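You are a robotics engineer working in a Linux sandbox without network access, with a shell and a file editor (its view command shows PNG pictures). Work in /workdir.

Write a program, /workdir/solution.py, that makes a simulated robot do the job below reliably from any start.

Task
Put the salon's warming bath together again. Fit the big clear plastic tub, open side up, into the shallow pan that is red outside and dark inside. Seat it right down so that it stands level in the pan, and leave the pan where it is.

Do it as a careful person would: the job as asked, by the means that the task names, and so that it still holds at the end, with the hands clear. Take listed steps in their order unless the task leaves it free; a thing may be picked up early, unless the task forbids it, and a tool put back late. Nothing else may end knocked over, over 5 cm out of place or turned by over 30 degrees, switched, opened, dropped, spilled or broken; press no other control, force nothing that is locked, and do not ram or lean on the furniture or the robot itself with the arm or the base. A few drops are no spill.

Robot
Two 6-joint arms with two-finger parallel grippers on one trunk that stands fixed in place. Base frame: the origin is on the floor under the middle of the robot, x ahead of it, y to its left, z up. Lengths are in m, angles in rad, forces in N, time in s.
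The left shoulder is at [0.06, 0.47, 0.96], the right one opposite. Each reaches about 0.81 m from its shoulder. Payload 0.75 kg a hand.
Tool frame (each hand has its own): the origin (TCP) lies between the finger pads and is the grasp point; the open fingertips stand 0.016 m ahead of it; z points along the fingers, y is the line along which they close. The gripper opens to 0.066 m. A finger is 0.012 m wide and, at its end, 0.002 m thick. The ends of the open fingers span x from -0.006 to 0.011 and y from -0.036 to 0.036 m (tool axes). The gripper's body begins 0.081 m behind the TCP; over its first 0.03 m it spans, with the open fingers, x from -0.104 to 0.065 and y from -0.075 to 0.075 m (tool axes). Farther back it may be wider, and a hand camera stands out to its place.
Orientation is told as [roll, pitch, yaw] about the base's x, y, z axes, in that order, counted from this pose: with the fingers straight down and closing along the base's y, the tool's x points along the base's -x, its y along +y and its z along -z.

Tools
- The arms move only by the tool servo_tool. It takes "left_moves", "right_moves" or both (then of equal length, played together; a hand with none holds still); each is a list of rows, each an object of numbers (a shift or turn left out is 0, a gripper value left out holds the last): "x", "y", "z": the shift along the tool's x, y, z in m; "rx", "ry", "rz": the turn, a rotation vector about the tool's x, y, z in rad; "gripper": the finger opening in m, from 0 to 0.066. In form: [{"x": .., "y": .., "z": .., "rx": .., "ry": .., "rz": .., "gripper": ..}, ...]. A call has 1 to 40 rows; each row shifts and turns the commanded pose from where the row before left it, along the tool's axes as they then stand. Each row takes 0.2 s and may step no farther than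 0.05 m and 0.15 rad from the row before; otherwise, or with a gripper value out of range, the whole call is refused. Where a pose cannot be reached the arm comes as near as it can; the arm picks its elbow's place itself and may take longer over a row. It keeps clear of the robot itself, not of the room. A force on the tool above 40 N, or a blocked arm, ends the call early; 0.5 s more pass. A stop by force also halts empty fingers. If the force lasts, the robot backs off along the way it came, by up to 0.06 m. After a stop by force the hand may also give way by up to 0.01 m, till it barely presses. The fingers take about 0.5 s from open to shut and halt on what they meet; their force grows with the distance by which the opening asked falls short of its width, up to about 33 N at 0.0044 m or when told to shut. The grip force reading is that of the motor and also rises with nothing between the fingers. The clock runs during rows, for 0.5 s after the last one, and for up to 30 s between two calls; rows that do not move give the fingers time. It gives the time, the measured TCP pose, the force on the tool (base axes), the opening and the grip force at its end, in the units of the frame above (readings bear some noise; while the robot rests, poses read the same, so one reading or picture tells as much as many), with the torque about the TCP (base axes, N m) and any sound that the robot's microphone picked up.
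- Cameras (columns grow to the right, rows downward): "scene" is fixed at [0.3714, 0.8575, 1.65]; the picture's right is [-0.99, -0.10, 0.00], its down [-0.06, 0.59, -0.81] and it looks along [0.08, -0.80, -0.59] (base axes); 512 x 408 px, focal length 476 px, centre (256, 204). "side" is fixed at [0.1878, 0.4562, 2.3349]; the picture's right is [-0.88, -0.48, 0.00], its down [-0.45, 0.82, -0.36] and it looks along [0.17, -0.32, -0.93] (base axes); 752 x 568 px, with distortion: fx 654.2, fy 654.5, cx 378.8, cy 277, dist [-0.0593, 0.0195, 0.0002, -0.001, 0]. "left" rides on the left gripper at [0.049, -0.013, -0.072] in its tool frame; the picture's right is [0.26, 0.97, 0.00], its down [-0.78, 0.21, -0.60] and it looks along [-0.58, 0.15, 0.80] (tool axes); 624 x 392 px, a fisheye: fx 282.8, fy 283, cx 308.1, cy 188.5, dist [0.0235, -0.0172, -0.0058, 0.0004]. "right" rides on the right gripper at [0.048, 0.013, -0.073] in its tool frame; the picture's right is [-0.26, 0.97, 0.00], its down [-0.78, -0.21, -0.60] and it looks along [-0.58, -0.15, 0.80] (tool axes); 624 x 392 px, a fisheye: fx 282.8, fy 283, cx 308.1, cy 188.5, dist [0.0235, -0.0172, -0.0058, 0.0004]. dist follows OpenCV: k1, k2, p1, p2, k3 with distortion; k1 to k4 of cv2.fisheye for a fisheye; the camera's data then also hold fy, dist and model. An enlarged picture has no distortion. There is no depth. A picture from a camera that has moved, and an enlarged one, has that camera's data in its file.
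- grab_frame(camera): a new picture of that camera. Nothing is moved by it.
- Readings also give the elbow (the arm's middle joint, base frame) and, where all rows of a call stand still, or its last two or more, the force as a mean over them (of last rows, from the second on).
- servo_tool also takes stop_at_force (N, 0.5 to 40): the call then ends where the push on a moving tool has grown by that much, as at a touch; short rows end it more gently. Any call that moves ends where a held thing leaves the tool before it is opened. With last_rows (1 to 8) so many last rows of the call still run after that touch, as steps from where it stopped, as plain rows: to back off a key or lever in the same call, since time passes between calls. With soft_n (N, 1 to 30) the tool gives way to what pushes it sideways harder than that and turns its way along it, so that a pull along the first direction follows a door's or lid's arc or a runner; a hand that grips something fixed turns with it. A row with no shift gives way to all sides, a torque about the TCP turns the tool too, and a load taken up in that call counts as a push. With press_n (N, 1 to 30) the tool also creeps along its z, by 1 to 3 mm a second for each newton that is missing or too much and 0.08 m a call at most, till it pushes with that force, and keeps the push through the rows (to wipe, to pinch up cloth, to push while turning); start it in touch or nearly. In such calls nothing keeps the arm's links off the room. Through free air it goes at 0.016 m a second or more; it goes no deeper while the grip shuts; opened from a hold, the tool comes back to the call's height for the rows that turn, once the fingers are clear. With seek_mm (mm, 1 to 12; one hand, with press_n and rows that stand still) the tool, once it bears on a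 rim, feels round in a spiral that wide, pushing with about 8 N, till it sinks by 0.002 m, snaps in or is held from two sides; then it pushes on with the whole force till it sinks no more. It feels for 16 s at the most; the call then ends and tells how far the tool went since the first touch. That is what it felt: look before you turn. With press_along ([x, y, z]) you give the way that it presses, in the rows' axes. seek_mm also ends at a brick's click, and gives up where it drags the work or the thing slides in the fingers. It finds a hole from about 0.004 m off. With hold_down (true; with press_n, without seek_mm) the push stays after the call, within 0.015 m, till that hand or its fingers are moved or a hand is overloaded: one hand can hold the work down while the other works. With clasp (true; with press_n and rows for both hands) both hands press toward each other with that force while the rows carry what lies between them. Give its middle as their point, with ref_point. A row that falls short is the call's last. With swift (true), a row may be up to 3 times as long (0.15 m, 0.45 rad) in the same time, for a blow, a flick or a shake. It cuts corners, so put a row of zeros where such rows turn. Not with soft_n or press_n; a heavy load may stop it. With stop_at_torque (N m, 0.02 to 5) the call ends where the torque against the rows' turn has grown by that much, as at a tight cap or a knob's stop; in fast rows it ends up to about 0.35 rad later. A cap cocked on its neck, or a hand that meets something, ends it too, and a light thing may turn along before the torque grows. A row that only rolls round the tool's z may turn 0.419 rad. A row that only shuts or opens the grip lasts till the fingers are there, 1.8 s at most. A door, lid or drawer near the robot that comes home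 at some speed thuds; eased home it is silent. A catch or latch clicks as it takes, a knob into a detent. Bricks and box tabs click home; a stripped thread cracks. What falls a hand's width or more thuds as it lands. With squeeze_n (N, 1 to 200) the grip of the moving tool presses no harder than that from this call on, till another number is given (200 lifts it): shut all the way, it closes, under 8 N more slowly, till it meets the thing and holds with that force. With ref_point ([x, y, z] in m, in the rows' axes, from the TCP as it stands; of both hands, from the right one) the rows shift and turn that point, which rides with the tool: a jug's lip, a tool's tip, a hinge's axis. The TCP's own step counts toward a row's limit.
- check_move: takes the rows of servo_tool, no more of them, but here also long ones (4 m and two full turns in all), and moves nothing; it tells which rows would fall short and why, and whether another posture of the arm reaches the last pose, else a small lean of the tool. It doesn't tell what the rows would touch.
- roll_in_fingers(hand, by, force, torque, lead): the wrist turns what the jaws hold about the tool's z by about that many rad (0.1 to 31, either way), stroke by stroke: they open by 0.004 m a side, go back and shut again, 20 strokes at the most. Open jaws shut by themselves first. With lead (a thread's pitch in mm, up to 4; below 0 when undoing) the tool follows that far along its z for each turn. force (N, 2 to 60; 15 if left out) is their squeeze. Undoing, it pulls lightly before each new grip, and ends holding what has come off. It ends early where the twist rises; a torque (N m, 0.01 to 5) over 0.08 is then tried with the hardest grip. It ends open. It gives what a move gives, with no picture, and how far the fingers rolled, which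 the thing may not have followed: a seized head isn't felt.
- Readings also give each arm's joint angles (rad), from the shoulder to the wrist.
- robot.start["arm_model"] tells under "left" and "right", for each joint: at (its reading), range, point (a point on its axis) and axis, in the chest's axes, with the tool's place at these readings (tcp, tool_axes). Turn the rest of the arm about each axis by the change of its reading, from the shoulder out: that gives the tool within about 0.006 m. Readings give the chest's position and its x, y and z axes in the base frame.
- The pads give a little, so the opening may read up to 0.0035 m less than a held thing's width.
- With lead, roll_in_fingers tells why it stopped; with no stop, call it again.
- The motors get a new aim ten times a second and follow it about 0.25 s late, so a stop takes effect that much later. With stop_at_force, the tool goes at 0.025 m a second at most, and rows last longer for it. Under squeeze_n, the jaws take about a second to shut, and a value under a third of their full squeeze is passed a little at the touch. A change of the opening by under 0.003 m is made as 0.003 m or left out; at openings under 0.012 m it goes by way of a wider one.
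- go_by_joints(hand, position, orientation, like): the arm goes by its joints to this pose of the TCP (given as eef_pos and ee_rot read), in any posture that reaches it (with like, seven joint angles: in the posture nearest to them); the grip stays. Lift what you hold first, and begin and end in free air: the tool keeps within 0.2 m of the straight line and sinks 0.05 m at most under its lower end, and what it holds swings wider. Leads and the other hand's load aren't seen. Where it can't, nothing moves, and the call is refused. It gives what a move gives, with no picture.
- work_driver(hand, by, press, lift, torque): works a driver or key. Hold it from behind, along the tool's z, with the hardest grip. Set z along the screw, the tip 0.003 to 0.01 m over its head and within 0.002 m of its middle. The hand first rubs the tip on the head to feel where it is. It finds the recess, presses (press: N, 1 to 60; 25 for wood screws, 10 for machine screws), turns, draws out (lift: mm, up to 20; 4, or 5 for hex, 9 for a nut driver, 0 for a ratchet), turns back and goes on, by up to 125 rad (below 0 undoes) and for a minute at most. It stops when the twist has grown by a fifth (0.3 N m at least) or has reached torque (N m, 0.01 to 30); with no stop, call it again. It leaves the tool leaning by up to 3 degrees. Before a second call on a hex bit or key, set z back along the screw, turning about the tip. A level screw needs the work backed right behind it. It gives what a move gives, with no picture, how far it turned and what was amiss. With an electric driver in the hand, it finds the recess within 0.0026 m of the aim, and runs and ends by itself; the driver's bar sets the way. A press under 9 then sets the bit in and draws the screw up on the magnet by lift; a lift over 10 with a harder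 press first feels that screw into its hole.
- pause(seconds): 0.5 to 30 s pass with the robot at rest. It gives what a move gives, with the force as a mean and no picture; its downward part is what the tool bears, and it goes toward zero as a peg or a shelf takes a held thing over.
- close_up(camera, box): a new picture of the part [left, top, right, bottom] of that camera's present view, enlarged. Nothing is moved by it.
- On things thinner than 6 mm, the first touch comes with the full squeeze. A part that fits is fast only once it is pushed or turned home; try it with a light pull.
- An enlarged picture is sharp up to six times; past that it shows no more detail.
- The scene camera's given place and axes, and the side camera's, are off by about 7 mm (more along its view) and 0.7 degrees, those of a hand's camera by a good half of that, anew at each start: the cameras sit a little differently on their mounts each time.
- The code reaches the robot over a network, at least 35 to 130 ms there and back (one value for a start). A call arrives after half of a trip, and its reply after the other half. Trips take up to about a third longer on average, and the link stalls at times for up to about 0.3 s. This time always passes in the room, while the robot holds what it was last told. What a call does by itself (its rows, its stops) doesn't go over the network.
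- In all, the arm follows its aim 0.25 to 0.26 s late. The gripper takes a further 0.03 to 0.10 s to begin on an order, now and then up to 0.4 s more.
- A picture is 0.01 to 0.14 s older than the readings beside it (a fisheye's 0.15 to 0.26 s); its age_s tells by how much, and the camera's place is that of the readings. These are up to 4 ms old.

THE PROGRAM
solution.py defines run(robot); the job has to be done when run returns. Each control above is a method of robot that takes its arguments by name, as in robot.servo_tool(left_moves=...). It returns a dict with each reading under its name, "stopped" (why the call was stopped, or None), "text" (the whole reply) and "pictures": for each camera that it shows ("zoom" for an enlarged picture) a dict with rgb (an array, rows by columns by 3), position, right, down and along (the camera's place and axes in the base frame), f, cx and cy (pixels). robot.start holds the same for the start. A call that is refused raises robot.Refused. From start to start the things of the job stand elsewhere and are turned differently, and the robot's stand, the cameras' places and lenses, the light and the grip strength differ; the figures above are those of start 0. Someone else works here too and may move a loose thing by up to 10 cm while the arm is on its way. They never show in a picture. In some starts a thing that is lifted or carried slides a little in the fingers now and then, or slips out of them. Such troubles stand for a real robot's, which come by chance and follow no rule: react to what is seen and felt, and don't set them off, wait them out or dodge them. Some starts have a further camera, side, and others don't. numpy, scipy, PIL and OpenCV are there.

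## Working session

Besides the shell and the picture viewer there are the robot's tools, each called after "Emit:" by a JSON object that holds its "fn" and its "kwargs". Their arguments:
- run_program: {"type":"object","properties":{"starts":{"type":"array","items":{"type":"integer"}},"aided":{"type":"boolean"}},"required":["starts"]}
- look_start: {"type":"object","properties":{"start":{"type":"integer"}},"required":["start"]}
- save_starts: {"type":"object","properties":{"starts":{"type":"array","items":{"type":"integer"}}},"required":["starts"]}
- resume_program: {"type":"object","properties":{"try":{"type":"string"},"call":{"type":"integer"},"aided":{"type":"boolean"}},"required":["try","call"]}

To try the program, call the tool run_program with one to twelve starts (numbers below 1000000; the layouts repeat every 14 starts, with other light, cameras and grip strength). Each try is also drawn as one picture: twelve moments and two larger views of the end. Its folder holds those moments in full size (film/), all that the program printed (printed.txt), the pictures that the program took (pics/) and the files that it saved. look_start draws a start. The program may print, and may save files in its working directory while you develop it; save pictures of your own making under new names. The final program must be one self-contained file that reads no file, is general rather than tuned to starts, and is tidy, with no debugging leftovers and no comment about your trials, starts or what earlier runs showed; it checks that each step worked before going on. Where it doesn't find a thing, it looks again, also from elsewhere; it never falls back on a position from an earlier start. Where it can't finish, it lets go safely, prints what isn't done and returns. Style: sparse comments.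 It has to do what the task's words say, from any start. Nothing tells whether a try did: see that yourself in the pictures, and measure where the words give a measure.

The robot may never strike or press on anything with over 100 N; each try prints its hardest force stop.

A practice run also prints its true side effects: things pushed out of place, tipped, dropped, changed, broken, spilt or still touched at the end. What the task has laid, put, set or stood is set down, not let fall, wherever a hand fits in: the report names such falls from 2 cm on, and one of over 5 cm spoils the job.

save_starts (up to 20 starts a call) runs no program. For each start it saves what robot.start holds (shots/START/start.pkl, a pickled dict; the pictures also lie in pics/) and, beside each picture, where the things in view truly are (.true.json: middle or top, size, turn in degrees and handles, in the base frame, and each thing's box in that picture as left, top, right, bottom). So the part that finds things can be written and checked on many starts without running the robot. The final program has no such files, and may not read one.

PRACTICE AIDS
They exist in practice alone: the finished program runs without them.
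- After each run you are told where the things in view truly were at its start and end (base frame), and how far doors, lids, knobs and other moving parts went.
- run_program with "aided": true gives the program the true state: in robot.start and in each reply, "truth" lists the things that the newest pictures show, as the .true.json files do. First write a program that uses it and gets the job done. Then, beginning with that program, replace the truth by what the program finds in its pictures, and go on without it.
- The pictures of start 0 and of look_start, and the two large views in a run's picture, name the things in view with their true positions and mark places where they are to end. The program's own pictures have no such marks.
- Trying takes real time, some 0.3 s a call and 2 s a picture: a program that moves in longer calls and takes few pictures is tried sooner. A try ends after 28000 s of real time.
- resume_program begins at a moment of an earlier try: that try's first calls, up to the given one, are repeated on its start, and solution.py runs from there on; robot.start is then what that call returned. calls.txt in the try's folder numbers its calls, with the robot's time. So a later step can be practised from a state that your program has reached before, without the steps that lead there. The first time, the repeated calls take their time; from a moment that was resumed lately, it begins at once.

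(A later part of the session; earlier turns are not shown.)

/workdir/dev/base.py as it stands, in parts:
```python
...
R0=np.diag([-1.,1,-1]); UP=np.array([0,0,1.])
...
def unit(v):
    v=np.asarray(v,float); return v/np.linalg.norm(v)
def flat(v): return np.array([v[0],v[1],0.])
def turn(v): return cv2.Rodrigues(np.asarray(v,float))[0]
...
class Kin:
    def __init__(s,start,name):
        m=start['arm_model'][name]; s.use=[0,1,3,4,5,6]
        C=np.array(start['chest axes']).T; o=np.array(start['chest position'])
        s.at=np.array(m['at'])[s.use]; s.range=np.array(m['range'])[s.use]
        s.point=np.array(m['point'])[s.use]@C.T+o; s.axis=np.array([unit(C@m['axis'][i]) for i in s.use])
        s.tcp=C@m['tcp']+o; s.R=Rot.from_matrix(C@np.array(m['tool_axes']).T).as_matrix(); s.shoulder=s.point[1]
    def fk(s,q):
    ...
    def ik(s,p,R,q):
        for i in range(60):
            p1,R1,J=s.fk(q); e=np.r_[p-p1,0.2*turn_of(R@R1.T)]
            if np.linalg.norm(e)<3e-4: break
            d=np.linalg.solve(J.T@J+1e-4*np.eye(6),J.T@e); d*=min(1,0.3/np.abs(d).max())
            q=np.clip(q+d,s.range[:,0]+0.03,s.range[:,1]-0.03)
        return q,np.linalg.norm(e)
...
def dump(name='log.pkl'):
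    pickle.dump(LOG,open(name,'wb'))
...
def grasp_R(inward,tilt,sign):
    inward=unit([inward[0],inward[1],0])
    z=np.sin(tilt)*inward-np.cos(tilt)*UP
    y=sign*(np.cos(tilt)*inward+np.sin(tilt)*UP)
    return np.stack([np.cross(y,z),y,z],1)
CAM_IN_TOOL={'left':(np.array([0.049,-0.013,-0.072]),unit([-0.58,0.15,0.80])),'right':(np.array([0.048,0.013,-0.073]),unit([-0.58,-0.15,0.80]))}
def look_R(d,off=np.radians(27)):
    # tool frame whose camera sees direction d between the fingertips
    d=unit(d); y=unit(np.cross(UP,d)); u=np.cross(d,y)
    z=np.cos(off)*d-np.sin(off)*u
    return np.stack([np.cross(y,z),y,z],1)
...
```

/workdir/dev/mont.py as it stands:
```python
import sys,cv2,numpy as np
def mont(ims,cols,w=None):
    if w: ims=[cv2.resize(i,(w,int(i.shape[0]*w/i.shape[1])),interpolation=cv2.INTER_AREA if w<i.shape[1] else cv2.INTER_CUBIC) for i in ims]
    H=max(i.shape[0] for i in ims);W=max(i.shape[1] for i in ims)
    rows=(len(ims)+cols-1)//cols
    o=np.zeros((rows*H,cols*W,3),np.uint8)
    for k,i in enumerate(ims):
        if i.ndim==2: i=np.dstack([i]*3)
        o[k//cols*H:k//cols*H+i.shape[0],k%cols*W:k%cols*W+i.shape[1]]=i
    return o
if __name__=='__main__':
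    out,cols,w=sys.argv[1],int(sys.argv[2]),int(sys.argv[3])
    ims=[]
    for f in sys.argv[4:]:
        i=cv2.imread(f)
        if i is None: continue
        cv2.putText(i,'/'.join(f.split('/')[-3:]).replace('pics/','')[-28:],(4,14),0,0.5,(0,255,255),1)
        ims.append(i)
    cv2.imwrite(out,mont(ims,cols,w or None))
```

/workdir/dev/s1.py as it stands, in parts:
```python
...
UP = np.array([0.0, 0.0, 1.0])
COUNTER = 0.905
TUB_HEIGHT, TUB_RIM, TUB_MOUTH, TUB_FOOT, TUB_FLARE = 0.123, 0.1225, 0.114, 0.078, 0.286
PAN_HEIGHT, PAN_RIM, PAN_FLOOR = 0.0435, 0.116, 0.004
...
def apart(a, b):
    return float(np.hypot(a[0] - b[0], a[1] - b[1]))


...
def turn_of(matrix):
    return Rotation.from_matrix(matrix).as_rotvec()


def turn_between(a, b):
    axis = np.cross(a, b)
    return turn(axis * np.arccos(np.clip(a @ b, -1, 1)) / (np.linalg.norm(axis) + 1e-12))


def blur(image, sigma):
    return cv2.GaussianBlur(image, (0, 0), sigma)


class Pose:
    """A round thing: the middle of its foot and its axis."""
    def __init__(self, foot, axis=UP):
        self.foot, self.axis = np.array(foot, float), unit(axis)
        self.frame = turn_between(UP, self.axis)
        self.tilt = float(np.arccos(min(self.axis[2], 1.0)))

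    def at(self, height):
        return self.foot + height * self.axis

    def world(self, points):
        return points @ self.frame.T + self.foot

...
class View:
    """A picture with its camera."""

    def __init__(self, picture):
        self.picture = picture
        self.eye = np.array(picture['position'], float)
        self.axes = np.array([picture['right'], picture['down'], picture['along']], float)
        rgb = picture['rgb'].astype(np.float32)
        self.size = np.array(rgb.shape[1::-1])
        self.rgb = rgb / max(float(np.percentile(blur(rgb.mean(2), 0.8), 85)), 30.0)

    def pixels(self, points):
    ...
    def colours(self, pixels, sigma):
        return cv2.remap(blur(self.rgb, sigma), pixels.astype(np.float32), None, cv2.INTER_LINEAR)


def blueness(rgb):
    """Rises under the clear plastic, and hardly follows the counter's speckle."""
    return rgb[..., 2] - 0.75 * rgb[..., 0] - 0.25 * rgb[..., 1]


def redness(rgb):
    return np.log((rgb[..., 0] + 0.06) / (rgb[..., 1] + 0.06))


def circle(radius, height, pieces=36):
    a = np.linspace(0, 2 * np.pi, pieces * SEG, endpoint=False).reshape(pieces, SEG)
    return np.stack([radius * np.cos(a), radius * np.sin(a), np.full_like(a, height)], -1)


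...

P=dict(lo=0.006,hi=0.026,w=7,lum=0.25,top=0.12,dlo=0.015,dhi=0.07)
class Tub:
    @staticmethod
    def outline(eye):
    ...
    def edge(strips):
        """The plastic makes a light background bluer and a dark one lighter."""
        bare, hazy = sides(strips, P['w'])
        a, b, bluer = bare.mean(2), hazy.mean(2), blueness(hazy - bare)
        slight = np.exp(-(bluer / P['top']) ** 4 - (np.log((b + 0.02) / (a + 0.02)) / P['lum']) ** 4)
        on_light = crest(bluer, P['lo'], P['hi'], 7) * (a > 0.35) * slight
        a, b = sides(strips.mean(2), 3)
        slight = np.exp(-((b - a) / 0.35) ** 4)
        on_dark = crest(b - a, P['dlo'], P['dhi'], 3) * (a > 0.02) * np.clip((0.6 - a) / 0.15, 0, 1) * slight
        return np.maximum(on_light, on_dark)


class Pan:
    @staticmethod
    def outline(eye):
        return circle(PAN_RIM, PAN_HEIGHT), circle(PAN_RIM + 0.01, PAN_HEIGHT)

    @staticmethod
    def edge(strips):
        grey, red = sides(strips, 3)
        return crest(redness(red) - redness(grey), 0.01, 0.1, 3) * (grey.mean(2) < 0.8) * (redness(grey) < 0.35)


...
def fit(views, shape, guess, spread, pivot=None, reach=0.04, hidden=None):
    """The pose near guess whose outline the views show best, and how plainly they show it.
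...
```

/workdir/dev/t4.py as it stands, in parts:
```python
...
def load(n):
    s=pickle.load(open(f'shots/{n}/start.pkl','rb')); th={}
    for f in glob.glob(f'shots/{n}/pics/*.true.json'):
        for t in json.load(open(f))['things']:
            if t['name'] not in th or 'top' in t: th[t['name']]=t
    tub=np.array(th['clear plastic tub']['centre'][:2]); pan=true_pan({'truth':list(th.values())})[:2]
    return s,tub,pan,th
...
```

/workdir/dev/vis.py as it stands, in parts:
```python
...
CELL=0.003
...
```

```bash
cd /workdir; python3 - <<'E'
s=open('dev/s1.py').read()
s=s.replace("""P=dict(lo=0.006,hi=0.026,w=7,lum=0.25,top=0.12,dlo=0.015,dhi=0.07)
class Tub:
""","""
def ring_means(radius, width, *layers):
    \"\"\"Means round a ring: of one layer, or of the outward part of two layers' vector.\"\"\"
    n = int((radius + 3 * width) / CELL)
    x, y = np.meshgrid(*[np.arange(-n, n + 1) * CELL] * 2)
    r = np.hypot(x, y) + 1e-9
    ring = np.exp(-0.5 * ((r - radius) / width) ** 2)
    weights = [1] if len(layers) == 1 else [x / r, y / r]
    return sum(cv2.filter2D(np.float32(layer), -1, np.float32(w * ring / ring.sum()), borderType=cv2.BORDER_CONSTANT)
               for layer, w in zip(layers, weights))


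class Tub:
    @staticmethod
    def likeness(view):
        rgb = blur(view.from_above(COUNTER + TUB_HEIGHT, 0.8), 1.2)
        grey = rgb.mean(2)
        light = cv2.erode(np.float32((grey > 0.4) & (abs(redness(rgb)) < 0.3)), np.ones((5, 5)))
        dy, dx = np.gradient(blueness(rgb))
        calm = np.exp(-(np.hypot(*np.gradient(blur(grey, 1.5))) / 0.04) ** 2)
        weight = light * calm / (np.hypot(dx, dy) + 0.003)
        return -ring_means(TUB_RIM, 0.003, dx * weight, dy * weight)

""")
s=s.replace("P['w']","7").replace("P['top']","0.12").replace("P['lum']","0.25").replace("P['lo'], P['hi']","0.008, 0.025").replace("P['dlo'], P['dhi']","0.015, 0.07")
s=s.replace("""class Pan:
""","""class Pan:
    @staticmethod
    def likeness(view):
        rgb = view.from_above(COUNTER + PAN_HEIGHT, 0.4)
        red, grey = blur(redness(rgb), 0.8), rgb.mean(2)
        line = np.tanh(np.maximum(cv2.morphologyEx(red, cv2.MORPH_TOPHAT, np.ones((7, 7))) - 0.03, 0) / 0.1)
        dark = (grey < 0.6) & (grey > 0.02) & (red < 0.25)
        return ring_means(PAN_RIM, 0.002, cv2.dilate(line, np.ones((3, 3)))) * ring_means(0.07, 0.02, dark)

""")
s=s.replace("""SEG = 6 ""","""CELL = 0.003
GRID = np.dstack(np.meshgrid(np.arange(-0.1, 1.15, CELL), np.arange(-1.4, 1.4, CELL)))
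SEG = 6 """)
s=s.replace("""cv2.INTER_LINEAR)

""","""cv2.INTER_LINEAR)

    def from_above(self, height, sigma):
        return self.colours(self.pixels(np.dstack([GRID, np.full(GRID.shape[:2], height)])), sigma)

""",1)
s=s.replace("""        rgb = picture['rgb'].astype""","""        self.on_hand = camera in ('left', 'right')
        rgb = picture['rgb'].astype""").replace("def __init__(self, picture):","def __init__(self, picture, camera):")
s+='''

def peaks(score, count):
    found = []
    for _ in range(count):
        i = np.unravel_index(np.argmax(score), score.shape)
        if score[i] > 0.1:
            found.append(GRID[i])
        score = np.where(np.linalg.norm(GRID - GRID[i], axis=2) > 0.05, score, 0)
    return found


def search(views, shape, allowed):
    """The likeliest place of a thing that stands on the counter, and how plainly the views show it."""
    maps = [np.maximum(shape.likeness(view), 0) * allowed for view in views]
    spots = peaks(sum(blur(cv2.dilate(m, np.ones((7, 7))) ** 2, 2) for m in maps) ** 0.5, 3)
    for spot in sum((peaks(m, 3) for m in maps), []):
        if all(apart(spot, other) > 0.025 for other in spots):
            spots.append(spot)
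    best = None, 0.0
    for spot in spots:
        guess, places, weights, plain = Pose([*spot, COUNTER]), [], [], 0.0
        for view, likeness in zip(views, maps):
            if likeness[np.linalg.norm(GRID - spot, axis=2) < 0.035].max() < 0.1:
                continue
            spread, pivot = ((0.02, 0.005, 0.05), view.eye) if view.on_hand else ((0.02, 0.004, 0.01), None)
            pose, score = fit([view], shape, guess, spread, pivot)
            if score > 1.2 and apart(pose.foot, spot) < 0.05:
                places.append(pose.foot[:2])
                weights.append((score - 1.2) * (0.1 if view.on_hand else 1))
                plain += score - 1.2
        if places and plain + 1.2 > best[1]:
            best = Pose([*np.average(places, 0, weights), COUNTER]), plain + 1.2
        if DEBUG: DEBUG.append((spot,plain+1.2))
    return best
DEBUG=[0]
'''
open('dev/s1.py','w').write(s)
E
cat > dev/t9.py <<'E'
import sys,glob,pickle,json,os,time; sys.path.insert(0,'dev')
import s1
from s1 import *
from t4 import load
reach=np.minimum(np.linalg.norm(GRID-[0.06,0.47],axis=2),np.linalg.norm(GRID-[0.06,-0.47],axis=2))<0.9
for n in sorted(int(a) for a in os.listdir('shots'))[int(sys.argv[1])::2]:
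    s,tub,pan,th=load(n); V={k:View(p,k) for k,p in s['pictures'].items()}; msg=f'{n:3d}'
    for shape,tr in((Tub,tub),(Pan,pan)):
        for cams in (['scene','left','right'],list(V)):
            del s1.DEBUG[1:]; t0=time.time(); p,h=search([V[c] for c in cams],shape,reach)
            f=max([b for a,b in s1.DEBUG[1:] if apart(a,tr)>0.06]+[0])
            e=(p.foot[:2]-tr)*1000 if p else [999,999]
            msg+=f' | {e[0]:4.0f} {e[1]:4.0f} {h:.1f} f{f:.1f} {time.time()-t0:.1f}s'
    print(msg,flush=True)
E
export OMP_NUM_THREADS=1 OPENBLAS_NUM_THREADS=1; (python3 dev/t9.py 0 > /tmp/a0 & python3 dev/t9.py 1 > /tmp/a1; wait); sort -n /tmp/a0 /tmp/a1
```

```text
  0 |  -15    1 5.6 f1.3 3.5s |   -5   -3 7.8 f1.3 4.3s |  -15  -10 8.2 f4.1 3.3s |   -1  -10 10.5 f4.1 6.4s
  1 |  999  999 0.0 f1.2 3.0s |  -15   -1 5.8 f1.6 5.7s |  -25   -6 5.9 f1.2 2.2s |  -17   -9 8.7 f3.6 4.1s
  2 |    3    9 4.2 f1.2 2.4s |   -2    2 5.3 f1.2 4.1s |    0    6 4.3 f1.2 2.7s |   -6   -2 7.6 f1.2 4.3s
  3 |    6   -1 4.6 f1.2 2.7s |    1    1 5.8 f1.3 2.9s |   15   -9 5.3 f1.2 2.3s |    7   -5 8.8 f1.2 4.8s
  5 |    9  -17 6.2 f1.9 4.6s |    2  -10 8.0 f1.9 5.1s |    7   -6 8.5 f1.2 2.4s |   -0   -4 11.9 f1.2 2.7s
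  6 |   -1    5 5.4 f1.6 2.7s |    0    6 6.5 f1.7 3.9s |   -2    8 5.7 f1.2 3.6s |   -1    7 8.7 f1.2 3.3s
  7 |    1    9 3.7 f1.3 2.4s |   -1    6 5.5 f1.3 3.7s |   -2   -3 7.9 f1.2 2.1s |   -4   -2 11.3 f1.2 3.2s
  8 |    5    9 5.1 f1.3 2.6s |    2    5 6.1 f1.3 4.4s |   -2    7 5.5 f2.2 2.2s |   -2    3 9.2 f2.2 2.7s
  9 |   16  -13 5.0 f1.7 2.9s |    9   -6 6.9 f1.7 3.1s |    9   -6 7.6 f1.2 1.6s |    5   -2 10.9 f1.2 3.0s
 10 |    7   -3 5.9 f1.6 3.0s |    3   -1 7.7 f1.6 3.7s |   19  -18 7.0 f1.2 2.0s |    7   -9 10.0 f1.2 3.2s
 11 |    9   -2 5.0 f1.4 2.5s |    8   -4 6.4 f1.4 3.7s |   16  -11 5.3 f1.2 2.3s |   15  -12 7.6 f4.9 3.5s
 12 |  -11   -3 5.3 f1.2 2.4s |    2   -1 7.7 f1.2 3.6s |  -10   -3 8.7 f1.8 1.9s |   -4   -2 11.2 f1.8 3.0s
 13 |    7   11 5.4 f1.6 2.5s |    5    5 7.4 f1.5 4.4s |   14    6 3.8 f1.2 2.2s |    4    0 7.0 f1.2 2.8s
 14 |   -2   12 6.3 f1.4 2.5s |   -0    7 8.1 f1.4 3.3s |    6   11 6.5 f1.2 1.7s |    2    6 10.2 f4.3 2.2s
 15 |    5    6 2.8 f1.4 2.7s |    7   -2 4.0 f1.4 4.5s |   11   -1 7.5 f1.2 1.7s |    6   -2 10.6 f1.2 2.5s
 16 |    6   -8 4.1 f1.5 2.0s |   13   -2 5.5 f1.5 3.3s |   20  -23 3.4 f1.2 1.8s |   19  -11 5.8 f1.2 3.4s
 17 |   -9    5 5.5 f1.2 2.3s |   -8    1 6.7 f1.2 3.3s |  -17    2 4.8 f2.2 2.7s |  -12    0 8.4 f2.2 3.4s
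 18 |    7    2 6.3 f1.7 2.7s |    4   -0 7.8 f1.7 3.6s |    8   -2 5.6 f1.2 2.3s |    3   -2 9.2 f1.2 3.4s
 19 |   -7   -2 6.5 f1.5 2.9s |    1   -5 8.5 f1.5 3.7s |   -7  -10 7.1 f1.2 2.1s |   -0   -8 10.2 f1.2 3.4s
 20 |   -5    3 6.9 f1.2 2.4s |   -0    5 8.8 f1.3 4.1s |    2    3 7.9 f1.2 2.0s |    5    6 11.4 f4.8 4.2s
 21 |   -2   14 6.9 f1.4 2.3s |   -0   11 8.7 f1.4 3.7s |   -6    5 4.0 f1.2 2.2s |    0    4 6.9 f1.2 3.8s
 22 |    7   -1 5.8 f1.2 3.3s |    8    0 7.0 f1.2 5.2s |    3   -5 5.1 f1.2 1.7s |    8   -4 8.1 f1.2 3.2s
 23 |    4   13 4.5 f1.2 2.6s |   -4    6 6.2 f1.2 4.4s |   10   11 4.3 f1.2 1.8s |    3    6 7.5 f1.2 3.2s
 24 |   -3   -7 5.4 f1.5 3.0s |    2   -7 7.3 f1.5 4.0s |    4  -20 4.2 f1.2 2.5s |    5   -9 7.6 f1.2 3.3s
 25 |   -3   14 5.4 f1.6 3.7s |   -2   11 5.8 f1.6 3.6s |   -7    6 3.4 f1.2 2.2s |   -2    5 6.8 f1.2 3.7s
 26 |    8   15 7.3 f1.5 3.4s |    7   12 8.3 f1.4 4.5s |   13    6 7.3 f1.9 2.7s |    4    3 11.1 f1.9 4.6s
 27 |   -1   -9 5.4 f1.5 2.7s |    2   -1 7.2 f1.5 3.1s |   -3   -8 4.8 f1.2 1.6s |    1    1 7.9 f1.2 2.9s
 28 |  -11   22 5.6 f1.2 2.2s |   -6   10 7.4 f1.2 4.1s |  -14    8 7.5 f1.2 4.0s |  -10    3 10.7 f4.4 3.8s
 29 |   -4   -2 5.6 f1.2 2.9s |    0   -0 7.0 f1.2 3.3s |   -7  -14 6.9 f1.6 2.1s |   -1   -5 9.7 f1.6 3.5s
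 32 |    7   -2 6.0 f1.2 3.4s |    1   -6 8.1 f1.3 4.6s |   17  -16 4.1 f1.2 1.7s |    4  -13 7.2 f1.2 3.3s
 43 |   -7    6 4.5 f1.3 3.8s |   -5    2 5.7 f1.3 3.3s |  -21    7 4.5 f1.5 2.0s |   -6    1 7.2 f1.4 4.1s
```

```bash
cd /workdir; cat > dev/k1.py <<'E'
import sys,pickle; sys.path.insert(0,'dev')
from base import *
np.set_printoptions(suppress=True,linewidth=200,precision=2)
s=pickle.load(open('shots/0/start.pkl','rb'))
print(s['arm_model']['left']['range'], [k for k in s if k not in('pictures',)])
for name,sg in(('right',-1),):
    k=Kin(s,name); q0=np.array(s[name+'_joint angles'])[[0,1,3,4,5,6]]; print(k.shoulder)
    for d in (0.25,0.27,0.3,0.33,0.36,0.64,0.66,0.68,0.70,0.72,0.74):
        inw=unit([0.4,0.9,0]); out=''
        for up,back in((0,0.12),(0,0),(0.04,0.12),(0.04,0.),(0.115,0)):
            R=grasp_R(inw,np.radians(25),sg); c=flat(k.shoulder)+inw*d; g=c-inw*0.117+UP*(1.028+up)+(0.028-back)*R[:,2]
            q,e=k.ik(g,R,q0); out+=f' | {e*1000:3.0f} {q[1:4]}' 
        print(d,out,q)
k=Kin(s,'left'); q0=np.array(s['left_joint angles'])[[0,1,3,4,5,6]]
for pan in([0.725,-0.16],[0.725,-0.26],[0.346,-0.68],[0.6,-0.1]):
    pan=np.array([*pan,0.97]); d=flat(pan-k.shoulder); eye=k.shoulder+turn(UP*0.44)@unit(d)*np.clip(np.linalg.norm(d)-0.7,0.3,0.45)+UP*0.32
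    R=look_R(pan-eye); p=eye-R@CAM_IN_TOOL['left'][0]; print(eye,p,k.ik(p,R,q0))
for az in(-45,10,55):
  for z,r,t in((1.2,0.32,0.2),(1.22,0.35,0.3),(1.25,0.35,0.3)):
    Z=turn(UP*np.radians(az)); p=flat(k.shoulder)+Z@[r,0,z]; R=Z@turn([0,-t,0])@R0; print(az,p,R[:,2],k.ik(p,R,q0))
E
python3 dev/k1.py
```

```text
[[-3.05433, 3.05433], [-1.81514, 1.22173], [0.0, 0.0], [0.03491, 3.10669], [-3.05433, 3.05433], [-1.8326, 2.19911], [-3.05433, 3.05433]] ['stopped', 'text', 'time', 'left_eef_pos', 'left_ee_rot', 'left_wrist_force', 'left_torque', 'left_opening', 'left_grasp_force', 'left_joint angles', 'left_elbow', 'right_eef_pos', 'right_ee_rot', 'right_wrist_force', 'right_torque', 'right_opening', 'right_grasp_force', 'right_joint angles', 'right_elbow', 'chest position', 'chest axes', 'arm_model']
[ 0.06 -0.47  0.96]
0.25  |   0 [-1.14  2.18 -0.02] |   0 [-1.09  2.55 -0.  ] |   0 [-1.07  2.01 -0.02] |   0 [-1.06  2.41 -0.  ] |   0 [-0.97  2.13 -0.  ] [ 1.16 -0.97  2.13 -0.    1.55 -1.57]
0.27  |   0 [-1.08  2.17 -0.01] |   0 [-1.    2.53 -0.  ] |   0 [-1.01  2.01 -0.  ] |   0 [-0.98  2.39 -0.  ] |   0 [-0.91  2.11 -0.  ] [ 1.15 -0.91  2.11 -0.    1.5  -1.57]
0.3  |   0 [-0.98  2.15 -0.  ] |   0 [-0.86  2.49 -0.  ] |   0 [-0.92  1.99 -0.  ] |   0 [-0.86  2.35 -0.  ] |   0 [-0.81  2.08 -0.  ] [ 1.15 -0.81  2.08 -0.    1.43 -1.57]
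0.33  |   0 [-0.89  2.13 -0.  ] |   0 [-0.74  2.44 -0.  ] |   0 [-0.83  1.97 -0.  ] |   0 [-0.75  2.31 -0.  ] |   0 [-0.71  2.04 -0.  ] [ 1.15 -0.71  2.04 -0.    1.38 -1.57]
0.36  |   0 [-0.79  2.09 -0.  ] |   0 [-0.62  2.37 -0.  ] |   0 [-0.74  1.93 -0.  ] |   0 [-0.63  2.25 -0.  ] |   0 [-0.61  1.99 -0.  ] [ 1.15 -0.61  1.99 -0.    1.33 -1.57]
0.64  |   0 [ 0.15  1.27 -0.  ] |   0 [ 0.33  1.38 -0.  ] |   0 [ 0.18  1.09 -0.  ] |   0 [ 0.32  1.26 -0.  ] |   0 [ 0.36  0.95 -0.  ] [ 1.15  0.36  0.95 -0.    1.4  -1.57]
0.66  |   0 [ 0.22  1.17 -0.  ] |   0 [ 0.4   1.27 -0.  ] |   0 [ 0.27  0.97 -0.  ] |   0 [ 0.4   1.14 -0.  ] |   0 [ 0.46  0.79 -0.  ] [ 1.15  0.46  0.79 -0.    1.46 -1.57]
0.68  |   0 [ 0.3   1.05 -0.  ] |   0 [ 0.48  1.14 -0.  ] |   0 [ 0.36  0.82 -0.  ] |   0 [ 0.48  1.01 -0.  ] |   0 [ 0.59  0.56 -0.  ] [ 1.15  0.59  0.56 -0.    1.55 -1.57]
0.7  |   0 [ 0.39  0.91 -0.  ] |   0 [ 0.56  1.   -0.  ] |   0 [ 0.48  0.63 -0.  ] |   0 [ 0.58  0.84 -0.  ] |   6 [ 0.84  0.09 -0.  ] [ 1.15  0.84  0.09 -0.    1.77 -1.57]
0.72  |   0 [ 0.5   0.74 -0.  ] |   0 [ 0.66  0.83 -0.  ] |   1 [ 0.71  0.2  -0.  ] |   0 [ 0.7   0.62 -0.  ] |  21 [ 0.72  0.36 -0.  ] [ 1.15  0.72  0.36 -0.    1.59 -1.57]
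0.74  |   0 [ 0.65  0.47 -0.  ] |   0 [ 0.79  0.59 -0.  ] |  17 [ 0.75  0.15 -0.  ] |   3 [ 0.95  0.15 -0.  ] |  35 [ 0.74  0.36 -0.  ] [ 1.15  0.74  0.36 -0.    1.56 -1.57]
[0.35 0.38 1.28] [0.4  0.32 1.25] (array([ 0.2 , -0.14,  1.21,  0.43,  1.57, -0.65]), np.float64(0.00016258665511650802))
[0.34 0.36 1.28] [0.39 0.29 1.26] (array([ 0.26, -0.16,  1.23,  0.45,  1.53, -0.64]), np.float64(0.00014090747620914336))
[0.34 0.12 1.28] [0.36 0.04 1.26] (array([ 0.79,  0.62,  0.06,  0.5 ,  1.84, -0.49]), np.float64(0.010137710866764432))
[0.34 0.36 1.28] [0.39 0.3  1.25] (array([ 0.28, -0.1 ,  1.15,  0.39,  1.66, -0.66]), np.float64(0.0002222421258660378))
-45 [0.29 0.24 1.2 ] [ 0.14 -0.14 -0.98] (array([ 0.79, -0.16,  1.29,  0.  ,  1.82, -0.  ]), np.float64(3.111450792769239e-05))
-45 [0.31 0.22 1.22] [ 0.21 -0.21 -0.96] (array([ 0.79, -0.1 ,  1.16,  0.  ,  1.78, -0.  ]), np.float64(4.9101801317329334e-05))
-45 [0.31 0.22 1.25] [ 0.21 -0.21 -0.96] (array([ 0.79, -0.03,  0.96,  0.  ,  1.91, -0.  ]), np.float64(5.361009319933489e-05))
10 [0.38 0.53 1.2 ] [ 0.2   0.03 -0.98] (array([-0.17, -0.16,  1.28,  0.  ,  1.82, -0.  ]), np.float64(2.977266748436897e-06))
10 [0.4  0.53 1.22] [ 0.29  0.05 -0.96] (array([-0.17, -0.1 ,  1.16,  0.  ,  1.78, -0.  ]), np.float64(3.650795004914857e-06))
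10 [0.4  0.53 1.25] [ 0.29  0.05 -0.96] (array([-0.17, -0.03,  0.96,  0.  ,  1.91, -0.  ]), np.float64(6.202142060746545e-06))
55 [0.24 0.73 1.2 ] [ 0.11  0.16 -0.98] (array([-0.96, -0.16,  1.29,  0.  ,  1.82, -0.  ]), np.float64(0.00011089374955355672))
55 [0.26 0.76 1.22] [ 0.17  0.24 -0.96] (array([-0.96, -0.1 ,  1.16,  0.  ,  1.78, -0.  ]), np.float64(0.00012609903959680808))
55 [0.26 0.76 1.25] [ 0.17  0.24 -0.96] (array([-0.96, -0.03,  0.96,  0.  ,  1.91, -0.  ]), np.float64(0.00019418729042856742))
```

```bash
cd /workdir; python3 - <<'E'
s=open('dev/s1.py').read()
s=s.replace("        if DEBUG: DEBUG.append((spot,plain+1.2))\n","").replace("DEBUG=[0]\n","")
open('dev/s1.py','w').write(s)
E
cat > dev/s2.py <<'E'


def anchor(view, seen, pan):
    """Moves the view's camera so that the pan it has seen lies just where the pan is taken to be."""
    rotation = turn_between(seen.axis, pan.axis)
    view.eye = rotation @ (view.eye - seen.at(PAN_HEIGHT)) + pan.at(PAN_HEIGHT)
    view.axes = view.axes @ rotation.T


def behind(pan):
    def hidden(eye, points):
        top = pan.at(PAN_HEIGHT)
        crossing = points + (eye - points) * ((top[2] - points[:, 2]) / (eye[2] - points[:, 2]))[:, None]
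        return (points[:, 2] < top[2]) & (np.linalg.norm(crossing - top, axis=1) > PAN_RIM - 0.002)
    return hidden


FINGERS_DOWN = np.diag([-1.0, 1.0, -1.0])
JOINTS = [0, 1, 3, 4, 5, 6]
OPEN = 0.066
GRIP_TILT, GRIP_RADIUS, GRIP_DEPTH = np.radians(25), 0.117, 0.028
PICK_REACH, PASS_REACH, FULL_REACH = 0.71, 0.68, 0.80
LIFT, CARRY_HEIGHT = 0.04, 0.115
PLAIN = 2.0  # least score of an outline that counts as seen


class Setback(Exception):
    """A step has not worked."""


class Arm:
    """The joints' geometry, to tell what is within easy reach."""

    def __init__(self, start, name):
        model = start['arm_model'][name]
        chest, origin = np.array(start['chest axes']).T, np.array(start['chest position'])
        self.home, self.limits = np.array(model['at'])[JOINTS], np.array(model['range'])[JOINTS]
        self.points = np.array(model['point'])[JOINTS] @ chest.T + origin
        self.axes = unit(np.array(model['axis'])[JOINTS] @ chest.T)
        self.tcp = chest @ model['tcp'] + origin
        self.tool = Rotation.from_matrix(chest @ np.array(model['tool_axes']).T).as_matrix()

    def forward(self, angles):
        rotation, shift, points, axes = np.eye(3), np.zeros(3), [], []
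        for point, axis, angle in zip(self.points, self.axes, angles - self.home):
            points.append(rotation @ point + shift)
            axes.append(rotation @ axis)
            step = turn(axis * angle)
            shift, rotation = shift + rotation @ (point - step @ point), rotation @ step
        tcp, axes = rotation @ self.tcp + shift, np.array(axes)
        return tcp, rotation @ self.tool, np.hstack([np.cross(axes, tcp - np.array(points)), 0.2 * axes]).T

    def reaches(self, position, rotation):
        """Whether the pose is reached with the elbow still well bent."""
        heading = position - self.points[1]
        angles = np.array([0, 0, 1.2, 0, 1.5, 0.0])
        angles[0] = np.arctan2(heading[1], heading[0]) * np.sign(self.axes[0, 2])
        for _ in range(60):
            tcp, tool, jacobian = self.forward(angles)
            error = np.r_[position - tcp, 0.2 * turn_of(rotation @ tool.T)]
            if np.linalg.norm(error) < 5e-4:
                return angles[2] > 0.72
            step = np.linalg.solve(jacobian.T @ jacobian + 1e-4 * np.eye(6), jacobian.T @ error)
            step *= min(1, 0.3 / abs(step).max())
            angles = np.clip(angles + step, self.limits[:, 0] + 0.03, self.limits[:, 1] - 0.03)
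        return False


class Hand:
    def __init__(self, robot, name):
        self.robot, self.name, self.side = robot, name, 1 if name == 'left' else -1
        self.arm = Arm(robot.start, name)
        self.shoulder = self.arm.points[1]
        self.read(robot.start)
        self.held = None
        picture = robot.start['pictures'][name]
        self.lens = (picture['position'] - self.position) @ self.rotation

    def read(self, reply):
        self.position = np.array(reply[self.name + '_eef_pos'])
        self.rotation = Rotation.from_euler('xyz', reply[self.name + '_ee_rot']).as_matrix() @ FINGERS_DOWN
        self.opening = reply[self.name + '_opening']

    def send(self, rows):
        for i in range(0, len(rows), 40):
            try:
                reply = self.robot.servo_tool(**{self.name + '_moves': rows[i:i + 40]})
            except self.robot.Refused as refusal:
                raise Setback(f'a move was refused: {refusal}')
            self.read(reply)
            if self.held and self.opening < 0.0012:
                self.held = None
                raise Setback('the tub has slipped out of the fingers')
            if reply['stopped']:
                raise Setback(f"a move was stopped: {reply['stopped']}")

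    def follow(self, poses, step=0.04):
        position, rotation, rows = self.position, self.rotation, []
        for goal, goal_rotation in poses:
            twist = turn_of(rotation.T @ goal_rotation)
            count = 1 + int(max(np.linalg.norm(goal - position) / step, np.linalg.norm(twist) / 0.12))
            for _ in range(count):
                values = np.r_[(goal - position) @ rotation, twist] / count
                rows.append(dict(zip(('x', 'y', 'z', 'rx', 'ry', 'rz'), map(float, values))))
                rotation = rotation @ turn(twist / count)
            position = goal
        self.send(rows + [{}])

    def go(self, position, rotation, step=0.04, within=0.003, tries=3):
        """The soft joints leave the tool short of its aim, so what is left over is sent again."""
        for _ in range(tries):
            self.follow([(position, rotation)], step)
            if np.linalg.norm(self.position - position) < within:
                break

    def set_fingers(self, opening):
        self.send([{'gripper': opening}, {}, {}])

    def look(self):
        return View(self.robot.grab_frame(camera=self.name)['pictures'][self.name], self.name)

    def read_again(self):
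        self.read(self.robot.pause(seconds=0.5))

    @property
    def tub(self):
        return Pose(self.position + self.rotation @ self.held.foot, self.rotation @ self.held.axis)

    @tub.setter
    def tub(self, pose):
        foot, axis = (pose.foot - self.position) @ self.rotation, pose.axis @ self.rotation
        self.held = Pose(foot, axis)

    def heading(self, point):
        """The way from the gripped wall to the tub's middle: outward from the shoulder, aslant if that is cramped."""
        for angle in np.radians(np.arange(0, 90, 5)):
            inward = turn(-UP * self.side * angle) @ unit(flat(point - self.shoulder))
            if apart(point - GRIP_RADIUS * inward, self.shoulder) > 0.22:
                break
        return inward

    def grip_rotation(self, inward):
        """Fingers along the tub's wall, closing across it, with the camera facing the tub."""
        z = np.sin(GRIP_TILT) * inward - np.cos(GRIP_TILT) * UP
        y = self.side * (np.cos(GRIP_TILT) * inward + np.sin(GRIP_TILT) * UP)
        return np.stack([np.cross(y, z), y, z], 1)

    def eased(self, position, rotation, pivot):
        """The pose, leaned about pivot as little as keeps the arm from stretching out."""
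        axis = np.cross(unit(flat(position - self.shoulder)), UP)
        for angle in np.radians(np.arange(0, 21)):
            lean = turn(axis * angle)
            pose = pivot + lean @ (position - pivot), lean @ rotation
            if self.arm.reaches(pose[0] + 0.012 * UP, pose[1]):
                return pose
        return position, rotation

    def over_rim(self, tub, depth):
        inward = self.heading(tub.foot)
        rim = tub.world(TUB_HEIGHT * UP - GRIP_RADIUS * inward)
        rotation = tub.frame @ self.grip_rotation(inward)
        return self.eased(rim + depth * rotation[:, 2], rotation, rim)

    def bearing(self, foot):
        """The tool's pose that has the held tub upright with its foot there."""
        inward = self.heading(foot)
        rotation = self.grip_rotation(inward)
        rotation = turn_between(rotation @ self.held.axis, UP) @ rotation
        return self.eased(foot - rotation @ self.held.foot, rotation, foot - TUB_FOOT * inward)

    def back_off(self):
        self.go(self.position - 0.11 * self.rotation[:, 2], self.rotation, step=0.02, within=0.02, tries=2)

    def let_go(self):
        self.held = None
        self.set_fingers(OPEN)
        self.back_off()

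    def hover(self, bearing):
        """Goes high above the counter and looks down, that far to its own side of straight ahead."""
        swing = turn(UP * self.side * bearing)
        self.go(flat(self.shoulder) + swing @ [0.32, 0, 1.21], swing @ turn([0, -0.2, 0]) @ FINGERS_DOWN, within=0.03)

    def watch(self, point):
        """Points the camera at point from high up, clear of the other arm."""
        way = turn(UP * self.side * 0.44) @ unit(flat(point - self.shoulder))
        eye = self.shoulder + way * np.clip(apart(point, self.shoulder) - 0.7, 0.3, 0.38) + 0.32 * UP
        y = unit(np.cross(UP, point - eye))
        z = turn(y * 0.47) @ unit(point - eye)
        rotation = np.stack([np.cross(y, z), y, z], 1)
        self.go(eye - rotation @ self.lens, rotation, within=0.03)


class Job:
    def __init__(self, robot):
        self.robot = robot
        self.hands = [Hand(robot, 'left'), Hand(robot, 'right')]
        self.first_views = [View(picture, name) for name, picture in robot.start['pictures'].items()]
        self.fixed = {view.camera: view for view in self.first_views if not view.on_hand}
        self.in_reach = np.any([np.linalg.norm(GRID - hand.shoulder[:2], axis=2) < 0.9 for hand in self.hands], 0)
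        self.pan = self.placer = self.helper = self.watcher = self.origin = None
        self.tub_in_pan = False

    @property
    def seat(self):
        return self.pan.at(PAN_FLOOR)

    def all_views(self):
        names = [*self.fixed, 'left', 'right']
        return [View(self.robot.grab_frame(camera=name)['pictures'][name], name) for name in names]

    def find(self, shape, views=None):
        """Searches the counter, and again from other places if the thing does not show."""
        for bearing in (None, 0.1, -0.75, 0.9, -0.35):
            if bearing is not None:
                self.watcher = None
                for hand in self.hands:
                    if not hand.held:
                        hand.hover(bearing)
            pose, score = search(views if views and bearing is None else self.all_views(), shape, self.in_reach)
            if score > 3:
                return pose
        raise Setback(f'the {shape.__name__.lower()} is nowhere to be seen')

    def close_up(self, view):
        points = np.vstack([circle(0.15, 0), circle(0.17, 0.22)]).reshape(-1, 3) + self.pan.foot
        px = np.clip(view.pixels(points), 0, view.size)
        box = [int(v) for v in (*px.min(0), *px.max(0))]
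        if min(box[2] - box[0], box[3] - box[1]) > 20:
            return View(self.robot.close_up(camera=view.camera, box=box)['pictures']['zoom'], view.camera)

    def pan_views(self):
        """Fresh views of the pan, each set right by the pan's rim."""
        if self.watcher is None:
            self.helper.watch(self.pan.at(0.07))
            self.watcher = self.helper.look()
        views = [self.close_up(view) for view in (*self.fixed.values(), self.watcher)] + [self.placer.look()]
        views = [view for view in views if view]
        for _ in range(2):
            fits = [(view, *fit([view], Pan, self.pan, (0.02, 0.02, 0.06) if view.on_hand else (0.02, 0.008, 0.012),
                                self.pan.at(PAN_HEIGHT))) for view in views]
            fits = [(view, seen) for view, seen, score in fits if score > PLAIN]
            if len(fits) >= 2:
                steady = [seen.at(PAN_HEIGHT) for view, seen in fits if not view.on_hand] or [self.pan.foot]
                self.pan = Pose(flat(np.mean(steady, 0)) + COUNTER * UP)
                for view, seen in fits:
                    anchor(view, seen, self.pan)
                return [view for view, _ in fits]
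            pan, score = search(views, Pan, np.linalg.norm(GRID - self.pan.foot[:2], axis=2) < 0.15)
            if score > 3:
                self.pan = pan
        self.pan = None
        raise Setback('the pan is no longer where it was')

    def tub_at_pan(self, guess, spread):
        views = self.pan_views()
        tub, score = fit(views, Tub, guess, spread, guess.at(TUB_HEIGHT / 2), hidden=behind(self.pan))
        return tub if score > PLAIN else None

    def seated(self, tub):
        return tub.tilt < np.radians(3) and apart(tub.foot, self.seat) < 0.02 and tub.foot[2] - self.seat[2] < 0.007

    def approach(self, hand, tub, spread):
        """Brings the open fingers astride the rim, looking again at each stage."""
        if hand.opening < OPEN - 0.004:
            hand.set_fingers(OPEN)
        for depth, step in ((-0.09, 0.04), (-0.04, 0.02), (GRIP_DEPTH, 0.015)):
            for _ in range(3):
                aim = hand.over_rim(tub, depth)
                hand.go(*aim, step=step)
                tub, score = fit([hand.look()], Tub, tub, spread, hand.position, reach=2 * spread[0])
                if score < PLAIN:
                    raise Setback('the tub is no longer where it was')
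                spread = (0.012, 0.005, 0.03)
                miss = np.linalg.norm(hand.over_rim(tub, depth)[0] - hand.position)
                if miss < (0.015 if depth < 0 else 0.006):
                    break
            else:
                raise Setback('the fingers do not get to the rim')
        return tub

    def grip(self, hand, tub, spread):
        try:
            tub = self.approach(hand, tub, spread)
            hand.set_fingers(0.0)
            if not 0.0012 < hand.opening < 0.016:
                raise Setback('the fingers have missed the wall')
        except Setback:
            hand.let_go()
            raise
        hand.tub = tub

    def check_hold(self, hand):
        tub, score = fit([hand.look()], Tub, hand.tub, (0.008, 0.006, 0.1), hand.position, reach=0.025)
        if score > PLAIN:
            hand.tub = tub

    def pick(self, hand, tub):
        self.origin = tub.foot
        if hand is self.helper:
            self.watcher = None
        self.grip(hand, tub, (0.025, 0.008, 0.06))
        hand.go(*hand.bearing(hand.tub.foot + LIFT * UP), step=0.01, within=0.006)
        self.check_hold(hand)

    def hand_over(self):
        helper, placer = self.helper, self.placer
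        spot = placer.shoulder + PASS_REACH * unit(flat(self.origin - placer.shoulder))
        spot[2] = COUNTER + LIFT
        helper.go(*helper.bearing(spot), step=0.02, within=0.005)
        self.check_hold(helper)
        try:
            self.grip(placer, helper.tub, (0.025, 0.015, 0.08))
        except Setback:
            helper.send([{}])
            raise
        helper.let_go()
        helper.hover(0.0)
        placer.send([{}])
        self.check_hold(placer)

    def carry(self):
        hand = self.placer
        start = hand.tub.foot
        if apart(start, self.seat) < 0.05:
            hand.go(*hand.bearing(flat(start) + (COUNTER + 0.07) * UP), step=0.015, within=0.008)
            return
        end = self.seat - 0.02 * unit(flat(self.seat - hand.shoulder))
        path = [flat(p) + (COUNTER + CARRY_HEIGHT) * UP
                for p in np.linspace(start, end, 2 + int(apart(start, end) / 0.12))]
        for i, point in enumerate(path[1:-1], 1):
            path[i] = point - max(apart(point, hand.shoulder) - 0.65, 0) * unit(flat(point - hand.shoulder))
        hand.go(*hand.bearing(path[0]), step=0.015, within=0.008)
        hand.follow([hand.bearing(point) for point in path[1:]], step=0.03)
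        hand.go(*hand.bearing(path[-1] - 0.025 * UP), step=0.015, within=0.006)

    def lower(self):
        """Lowers the tub by stages, centring it on the pan by sight, and lets go once it stands."""
        hand = self.placer
        stages, spread = [(0.06, 0.02), (0.025, 0.008), (-0.002, 0.01)], (0.018, 0.012, 0.1)
        for _ in range(10):
            tub = self.tub_at_pan(hand.tub, spread)
            if tub is None:
                raise Setback('the tub does not show over the pan')
            hand.tub, spread = tub, (0.01, 0.008, 0.07)
            gap = tub.foot[2] - TUB_FOOT * np.sin(tub.tilt) - self.seat[2]
            off = apart(tub.foot, self.seat)
            if gap < 0.005 and off < 0.014:
                self.tub_in_pan = True
                hand.let_go()
                return
            height = -0.002 if off < 0.01 and gap < 0.04 else 0.025 if off < 0.03 else 0.06
            if off > 0.03 and gap < 0.05:
                hand.go(*hand.bearing(flat(tub.foot) + flat([0, 0]) + (self.seat[2] + height) * UP), step=0.01)
            hand.go(*hand.bearing(self.seat + height * UP), step=0.008, within=0.002, tries=2)
        raise Setback('the tub does not go down into the pan')

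    def advance(self):
        """Does the next step; true once the tub is seen to stand in the pan."""
        views, self.first_views = self.first_views, None
        if self.pan is None:
            self.pan = self.find(Pan, views)
        if self.placer is None:
            self.placer, self.helper = sorted(self.hands, key=lambda hand: apart(hand.shoulder, self.pan.foot))
        if self.placer.held:
            self.carry()
            self.lower()
        elif self.helper.held:
            self.hand_over()
        else:
            tub = self.tub_at_pan(Pose(self.seat), (0.015, 0.01, 0.12)) if self.tub_in_pan else None
            if tub and self.seated(tub):
                return True
            self.tub_in_pan = tub is not None
            tub = tub or self.find(Tub, views)
            near = apart(tub.foot, self.placer.shoulder) < PICK_REACH or apart(tub.foot, self.seat) < 0.1
            self.pick(self.placer if near else self.helper, tub)
        return False


def run(robot):
    job = Job(robot)
    trouble = 'the tub does not stand level in the pan'
    for _ in range(16):
        try:
            if job.advance():
                job.placer.hover(0.0)
                print('The tub stands level in the pan.')
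                return
        except Setback as setback:
            trouble = str(setback)
            print('Trying again:', trouble)
    print('Not done:', trouble)
E
cat > dev/dbg.py <<'E'


# ---- development wrapper ----
import pickle as _pickle
_LOG = []
_last = {}
_run, _fit, _search = run, fit, search
def _t(name):
    for t in _last.get('truth', []):
        if t['name'] == name: return t
def _truth():
    t = _t('clear plastic tub')
    return f"TRUE {np.round(np.array(t['centre'])*1000)} tilt {t['tilt']} foot {t['foot_top_z'][0]}" if t else ''
class _Rec:
    def __init__(s, r): s._r = r; s.start = r.start; s.Refused = r.Refused; s.n = 0; _LOG.append(('start', {}, dict(r.start))); _last.update(r.start)
    def __getattr__(s, k):
        f = getattr(s._r, k)
        def g(**a):
            o = f(**a); s.n += 1
            _LOG.append((k, a, {x: y for x, y in o.items() if x != 'text' or o['stopped']}))
            if o.get('pictures') and 'truth' in o: _last['truth'] = o['truth']
            if o.get('stopped'): print('   STOPPED', s.n, o['stopped'], o['text'][:600])
            _last['n'] = s.n
            return o
        return g
_quiet = [0]
def fit(views, shape, guess, spread, pivot=None, reach=0.04, hidden=None):
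    p, h = _fit(views, shape, guess, spread, pivot, reach, hidden)
    if not _quiet[0]:
        c = TUB_HEIGHT / 2 if shape is Tub else PAN_HEIGHT
        if shape is Tub or h < 3: print(f"   #{_last.get('n')} fit {shape.__name__} {'+'.join(v.camera for v in views)} {h:.1f} at {np.round(p.at(c)*1000)} d {np.round((p.at(c)-guess.at(c))*1000)} axis {np.degrees(p.axis[:2]).round(1)}", _truth() if shape is Tub else '')
    return p, h
def search(views, shape, allowed):
    _quiet[0] = 1; p, h = _search(views, shape, allowed); _quiet[0] = 0
    print(f"   #{_last.get('n')} search {shape.__name__} {h:.1f}", p.foot.round(3) if p else None, _truth() if shape is Tub else '')
    return p, h
def _trace(cls, name):
    f = getattr(cls, name)
    def g(self, *a, **k):
        print(f"#{_last.get('n')} {name}", getattr(self, 'name', ''), getattr(a[0], 'name', '') if a else '')
        return f(self, *a, **k)
    setattr(cls, name, g)
for _n in ('pick', 'hand_over', 'carry', 'lower'): _trace(Job, _n)
for _n in ('let_go',): _trace(Hand, _n)
_go = Hand.go
def _g(self, position, rotation, *a, **k):
    _go(self, position, rotation, *a, **k)
    o = _LOG[-1][2]
    print(f"      go {self.name} {position.round(3)} err {np.round((self.position-position)*1000)} {np.degrees(turn_of(self.rotation@rotation.T)).round()} tilt {np.degrees(np.arccos(-self.rotation[2,2])):.0f} open {self.opening} F {o[self.name+'_wrist_force']} el {o[self.name+'_joint angles'][3]}")
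Hand.go = _g
def run(robot):
    np.set_printoptions(suppress=True, linewidth=200)
    r = _Rec(robot)
    if NOSIDE(r.start):
        r.start = dict(r.start); r.start['pictures'] = {k: v for k, v in r.start['pictures'].items() if k != 'side'}; print('side dropped')
    try: _run(r)
    finally: _pickle.dump(_LOG, open('log.pkl', 'wb'))
def NOSIDE(s): return int(abs(s['pictures']['scene']['position'][0]) * 1e4) % 2 == 1
E
sed -i "s/        self.on_hand = camera in ('left', 'right')/        self.camera, self.on_hand = camera, camera in ('left', 'right')/" dev/s1.py
cat dev/s1.py dev/s2.py > dev/sol.py; cat dev/sol.py dev/dbg.py > solution.py
cat > dev/k2.py <<'E'
import sys,pickle,time; sys.path.insert(0,'dev')
from sol import *
np.set_printoptions(suppress=True,linewidth=200,precision=3)
class R: start=pickle.load(open('shots/0/start.pkl','rb'))
j=Job(R); L,Rr=j.hands; print(L.arm.axes[0],Rr.arm.axes[0],L.lens)
for h,p in((L,[0.38,0.29]),(L,[0.33,0.45]),(Rr,[0.33,0.16]),(Rr,[0.725,-0.16]),(Rr,[0.43,-0.17]),(Rr,[0.346,-0.68])):
    t=Pose([*p,COUNTER]); t0=time.time()
    for d in(-0.09,0.028):
        a=h.over_rim(t,d); print(h.name,p,a[0],np.degrees(np.arccos(-a[1][2,2])).round(),h.arm.reaches(*a),round(time.time()-t0,2))
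    h.position,h.rotation=a; h.tub=t; a=h.bearing(t.foot+[0,0,.115]); print('   ',h.held.foot,h.held.axis,a[0],np.degrees(np.arccos(-a[1][2,2])).round())
import base
d=unit([1,-1,-.5]); y=unit(np.cross(UP,d)); print(base.look_R(d)[:,2],turn(y*0.47)@d)
E
python3 dev/k2.py
```

```text
[ 0.  0. -1.] [0. 0. 1.] [ 0.049 -0.013 -0.071]
left [0.38, 0.29] [0.245 0.366 1.11 ] 25.0 True 0.02
left [0.38, 0.29] [0.288 0.342 1.003] 25.0 True 0.04
    [-0.     0.054  0.133] [ 0.     0.423 -0.906] [0.288 0.342 1.118] 25.0
left [0.33, 0.45] [0.251 0.583 1.11 ] 25.0 False 0.63
left [0.33, 0.45] [0.276 0.54  1.003] 25.0 False 1.18
    [-0.     0.054  0.133] [ 0.     0.423 -0.906] [0.276 0.54  1.118] 25.0
right [0.33, 0.16] [0.269 0.018 1.11 ] 25.0 True 0.01
right [0.33, 0.16] [0.289 0.063 1.003] 25.0 True 0.01
    [-0.    -0.054  0.133] [ 0.    -0.423 -0.906] [0.285 0.056 1.115] 30.0
right [0.725, -0.16] [ 0.579 -0.228  1.107] 29.0 True 0.02
right [0.725, -0.16] [ 0.631 -0.204  1.003] 28.0 True 0.04
    [-0.    -0.046  0.136] [-0.    -0.469 -0.883] [ 0.614 -0.212  1.112] 39.0
right [0.43, -0.17] [ 0.31  -0.268  1.11 ] 25.0 True 0.01
right [0.43, -0.17] [ 0.348 -0.236  1.003] 25.0 True 0.01
    [-0.    -0.054  0.133] [-0.    -0.423 -0.906] [ 0.348 -0.236  1.118] 25.0
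right [0.346, -0.68] [ 0.221 -0.588  1.11 ] 25.0 True 0.01
right [0.346, -0.68] [ 0.261 -0.618  1.003] 25.0 True 0.01
    [ 0.    -0.054  0.133] [ 0.    -0.423 -0.906] [ 0.261 -0.618  1.118] 25.0
[ 0.487 -0.487 -0.725] [ 0.488 -0.488 -0.724]
```

```bash
cd /workdir; python3 - <<'E'
s=open('dev/s2.py').read()
s=s.replace("""        angles = np.array([0, 0, 1.2, 0, 1.5, 0.0])
        angles[0] = np.arctan2(heading[1], heading[0]) * np.sign(self.axes[0, 2])
""","""        spin = np.sign(self.axes[0, 2])
        angles = np.array([spin * np.arctan2(heading[1], heading[0]), 0, 1.5, 0, 1.4, -1.57 * spin])
""").replace("self.shoulder) > 0.22:","self.shoulder) > 0.195:")
open('dev/s2.py','w').write(s)
E
cat > dev/mk.sh <<'E'
cd /workdir; cat dev/s1.py dev/s2.py > dev/sol.py; cat dev/sol.py dev/dbg.py > solution.py
E
sh dev/mk.sh; python3 dev/k2.py | head -7; python3 - <<'E'
import sys,pickle; sys.path.insert(0,'dev')
from sol import *
class R: start=pickle.load(open('shots/0/start.pkl','rb'))
j=Job(R); L,Rr=j.hands
for p in([0.33,0.45],[0.33,0.4],[0.3,0.47]):
    a=L.over_rim(Pose([*p,COUNTER]),0.028); print(p,L.heading(np.array([*p,0])),a[0],L.arm.reaches(*a))
E
```

```text
[ 0.  0. -1.] [0. 0. 1.] [ 0.049 -0.013 -0.071]
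left [0.38, 0.29] [0.245 0.366 1.11 ] 25.0 True 0.03
left [0.38, 0.29] [0.288 0.342 1.003] 25.0 True 0.06
    [-0.     0.054  0.133] [ 0.     0.423 -0.906] [0.288 0.342 1.118] 25.0
left [0.33, 0.45] [0.215 0.556 1.109] 26.0 True 0.24
left [0.33, 0.45] [0.259 0.525 1.004] 31.0 True 0.93
    [-0.019  0.04   0.136] [ 0.15   0.496 -0.855] [0.242 0.52  1.116] 39.0
[0.33, 0.45] [ 0.71648057 -0.69760705  0.        ] [0.25881189 0.52450682 1.00404943] True
[0.33, 0.4] [ 0.5801783 -0.8144895  0.       ] [0.27411241 0.48604181 1.00445143] True
[0.3, 0.47] [ 0.57361741 -0.81912335  0.        ] [0.23967456 0.55614449 1.00262338] True
```

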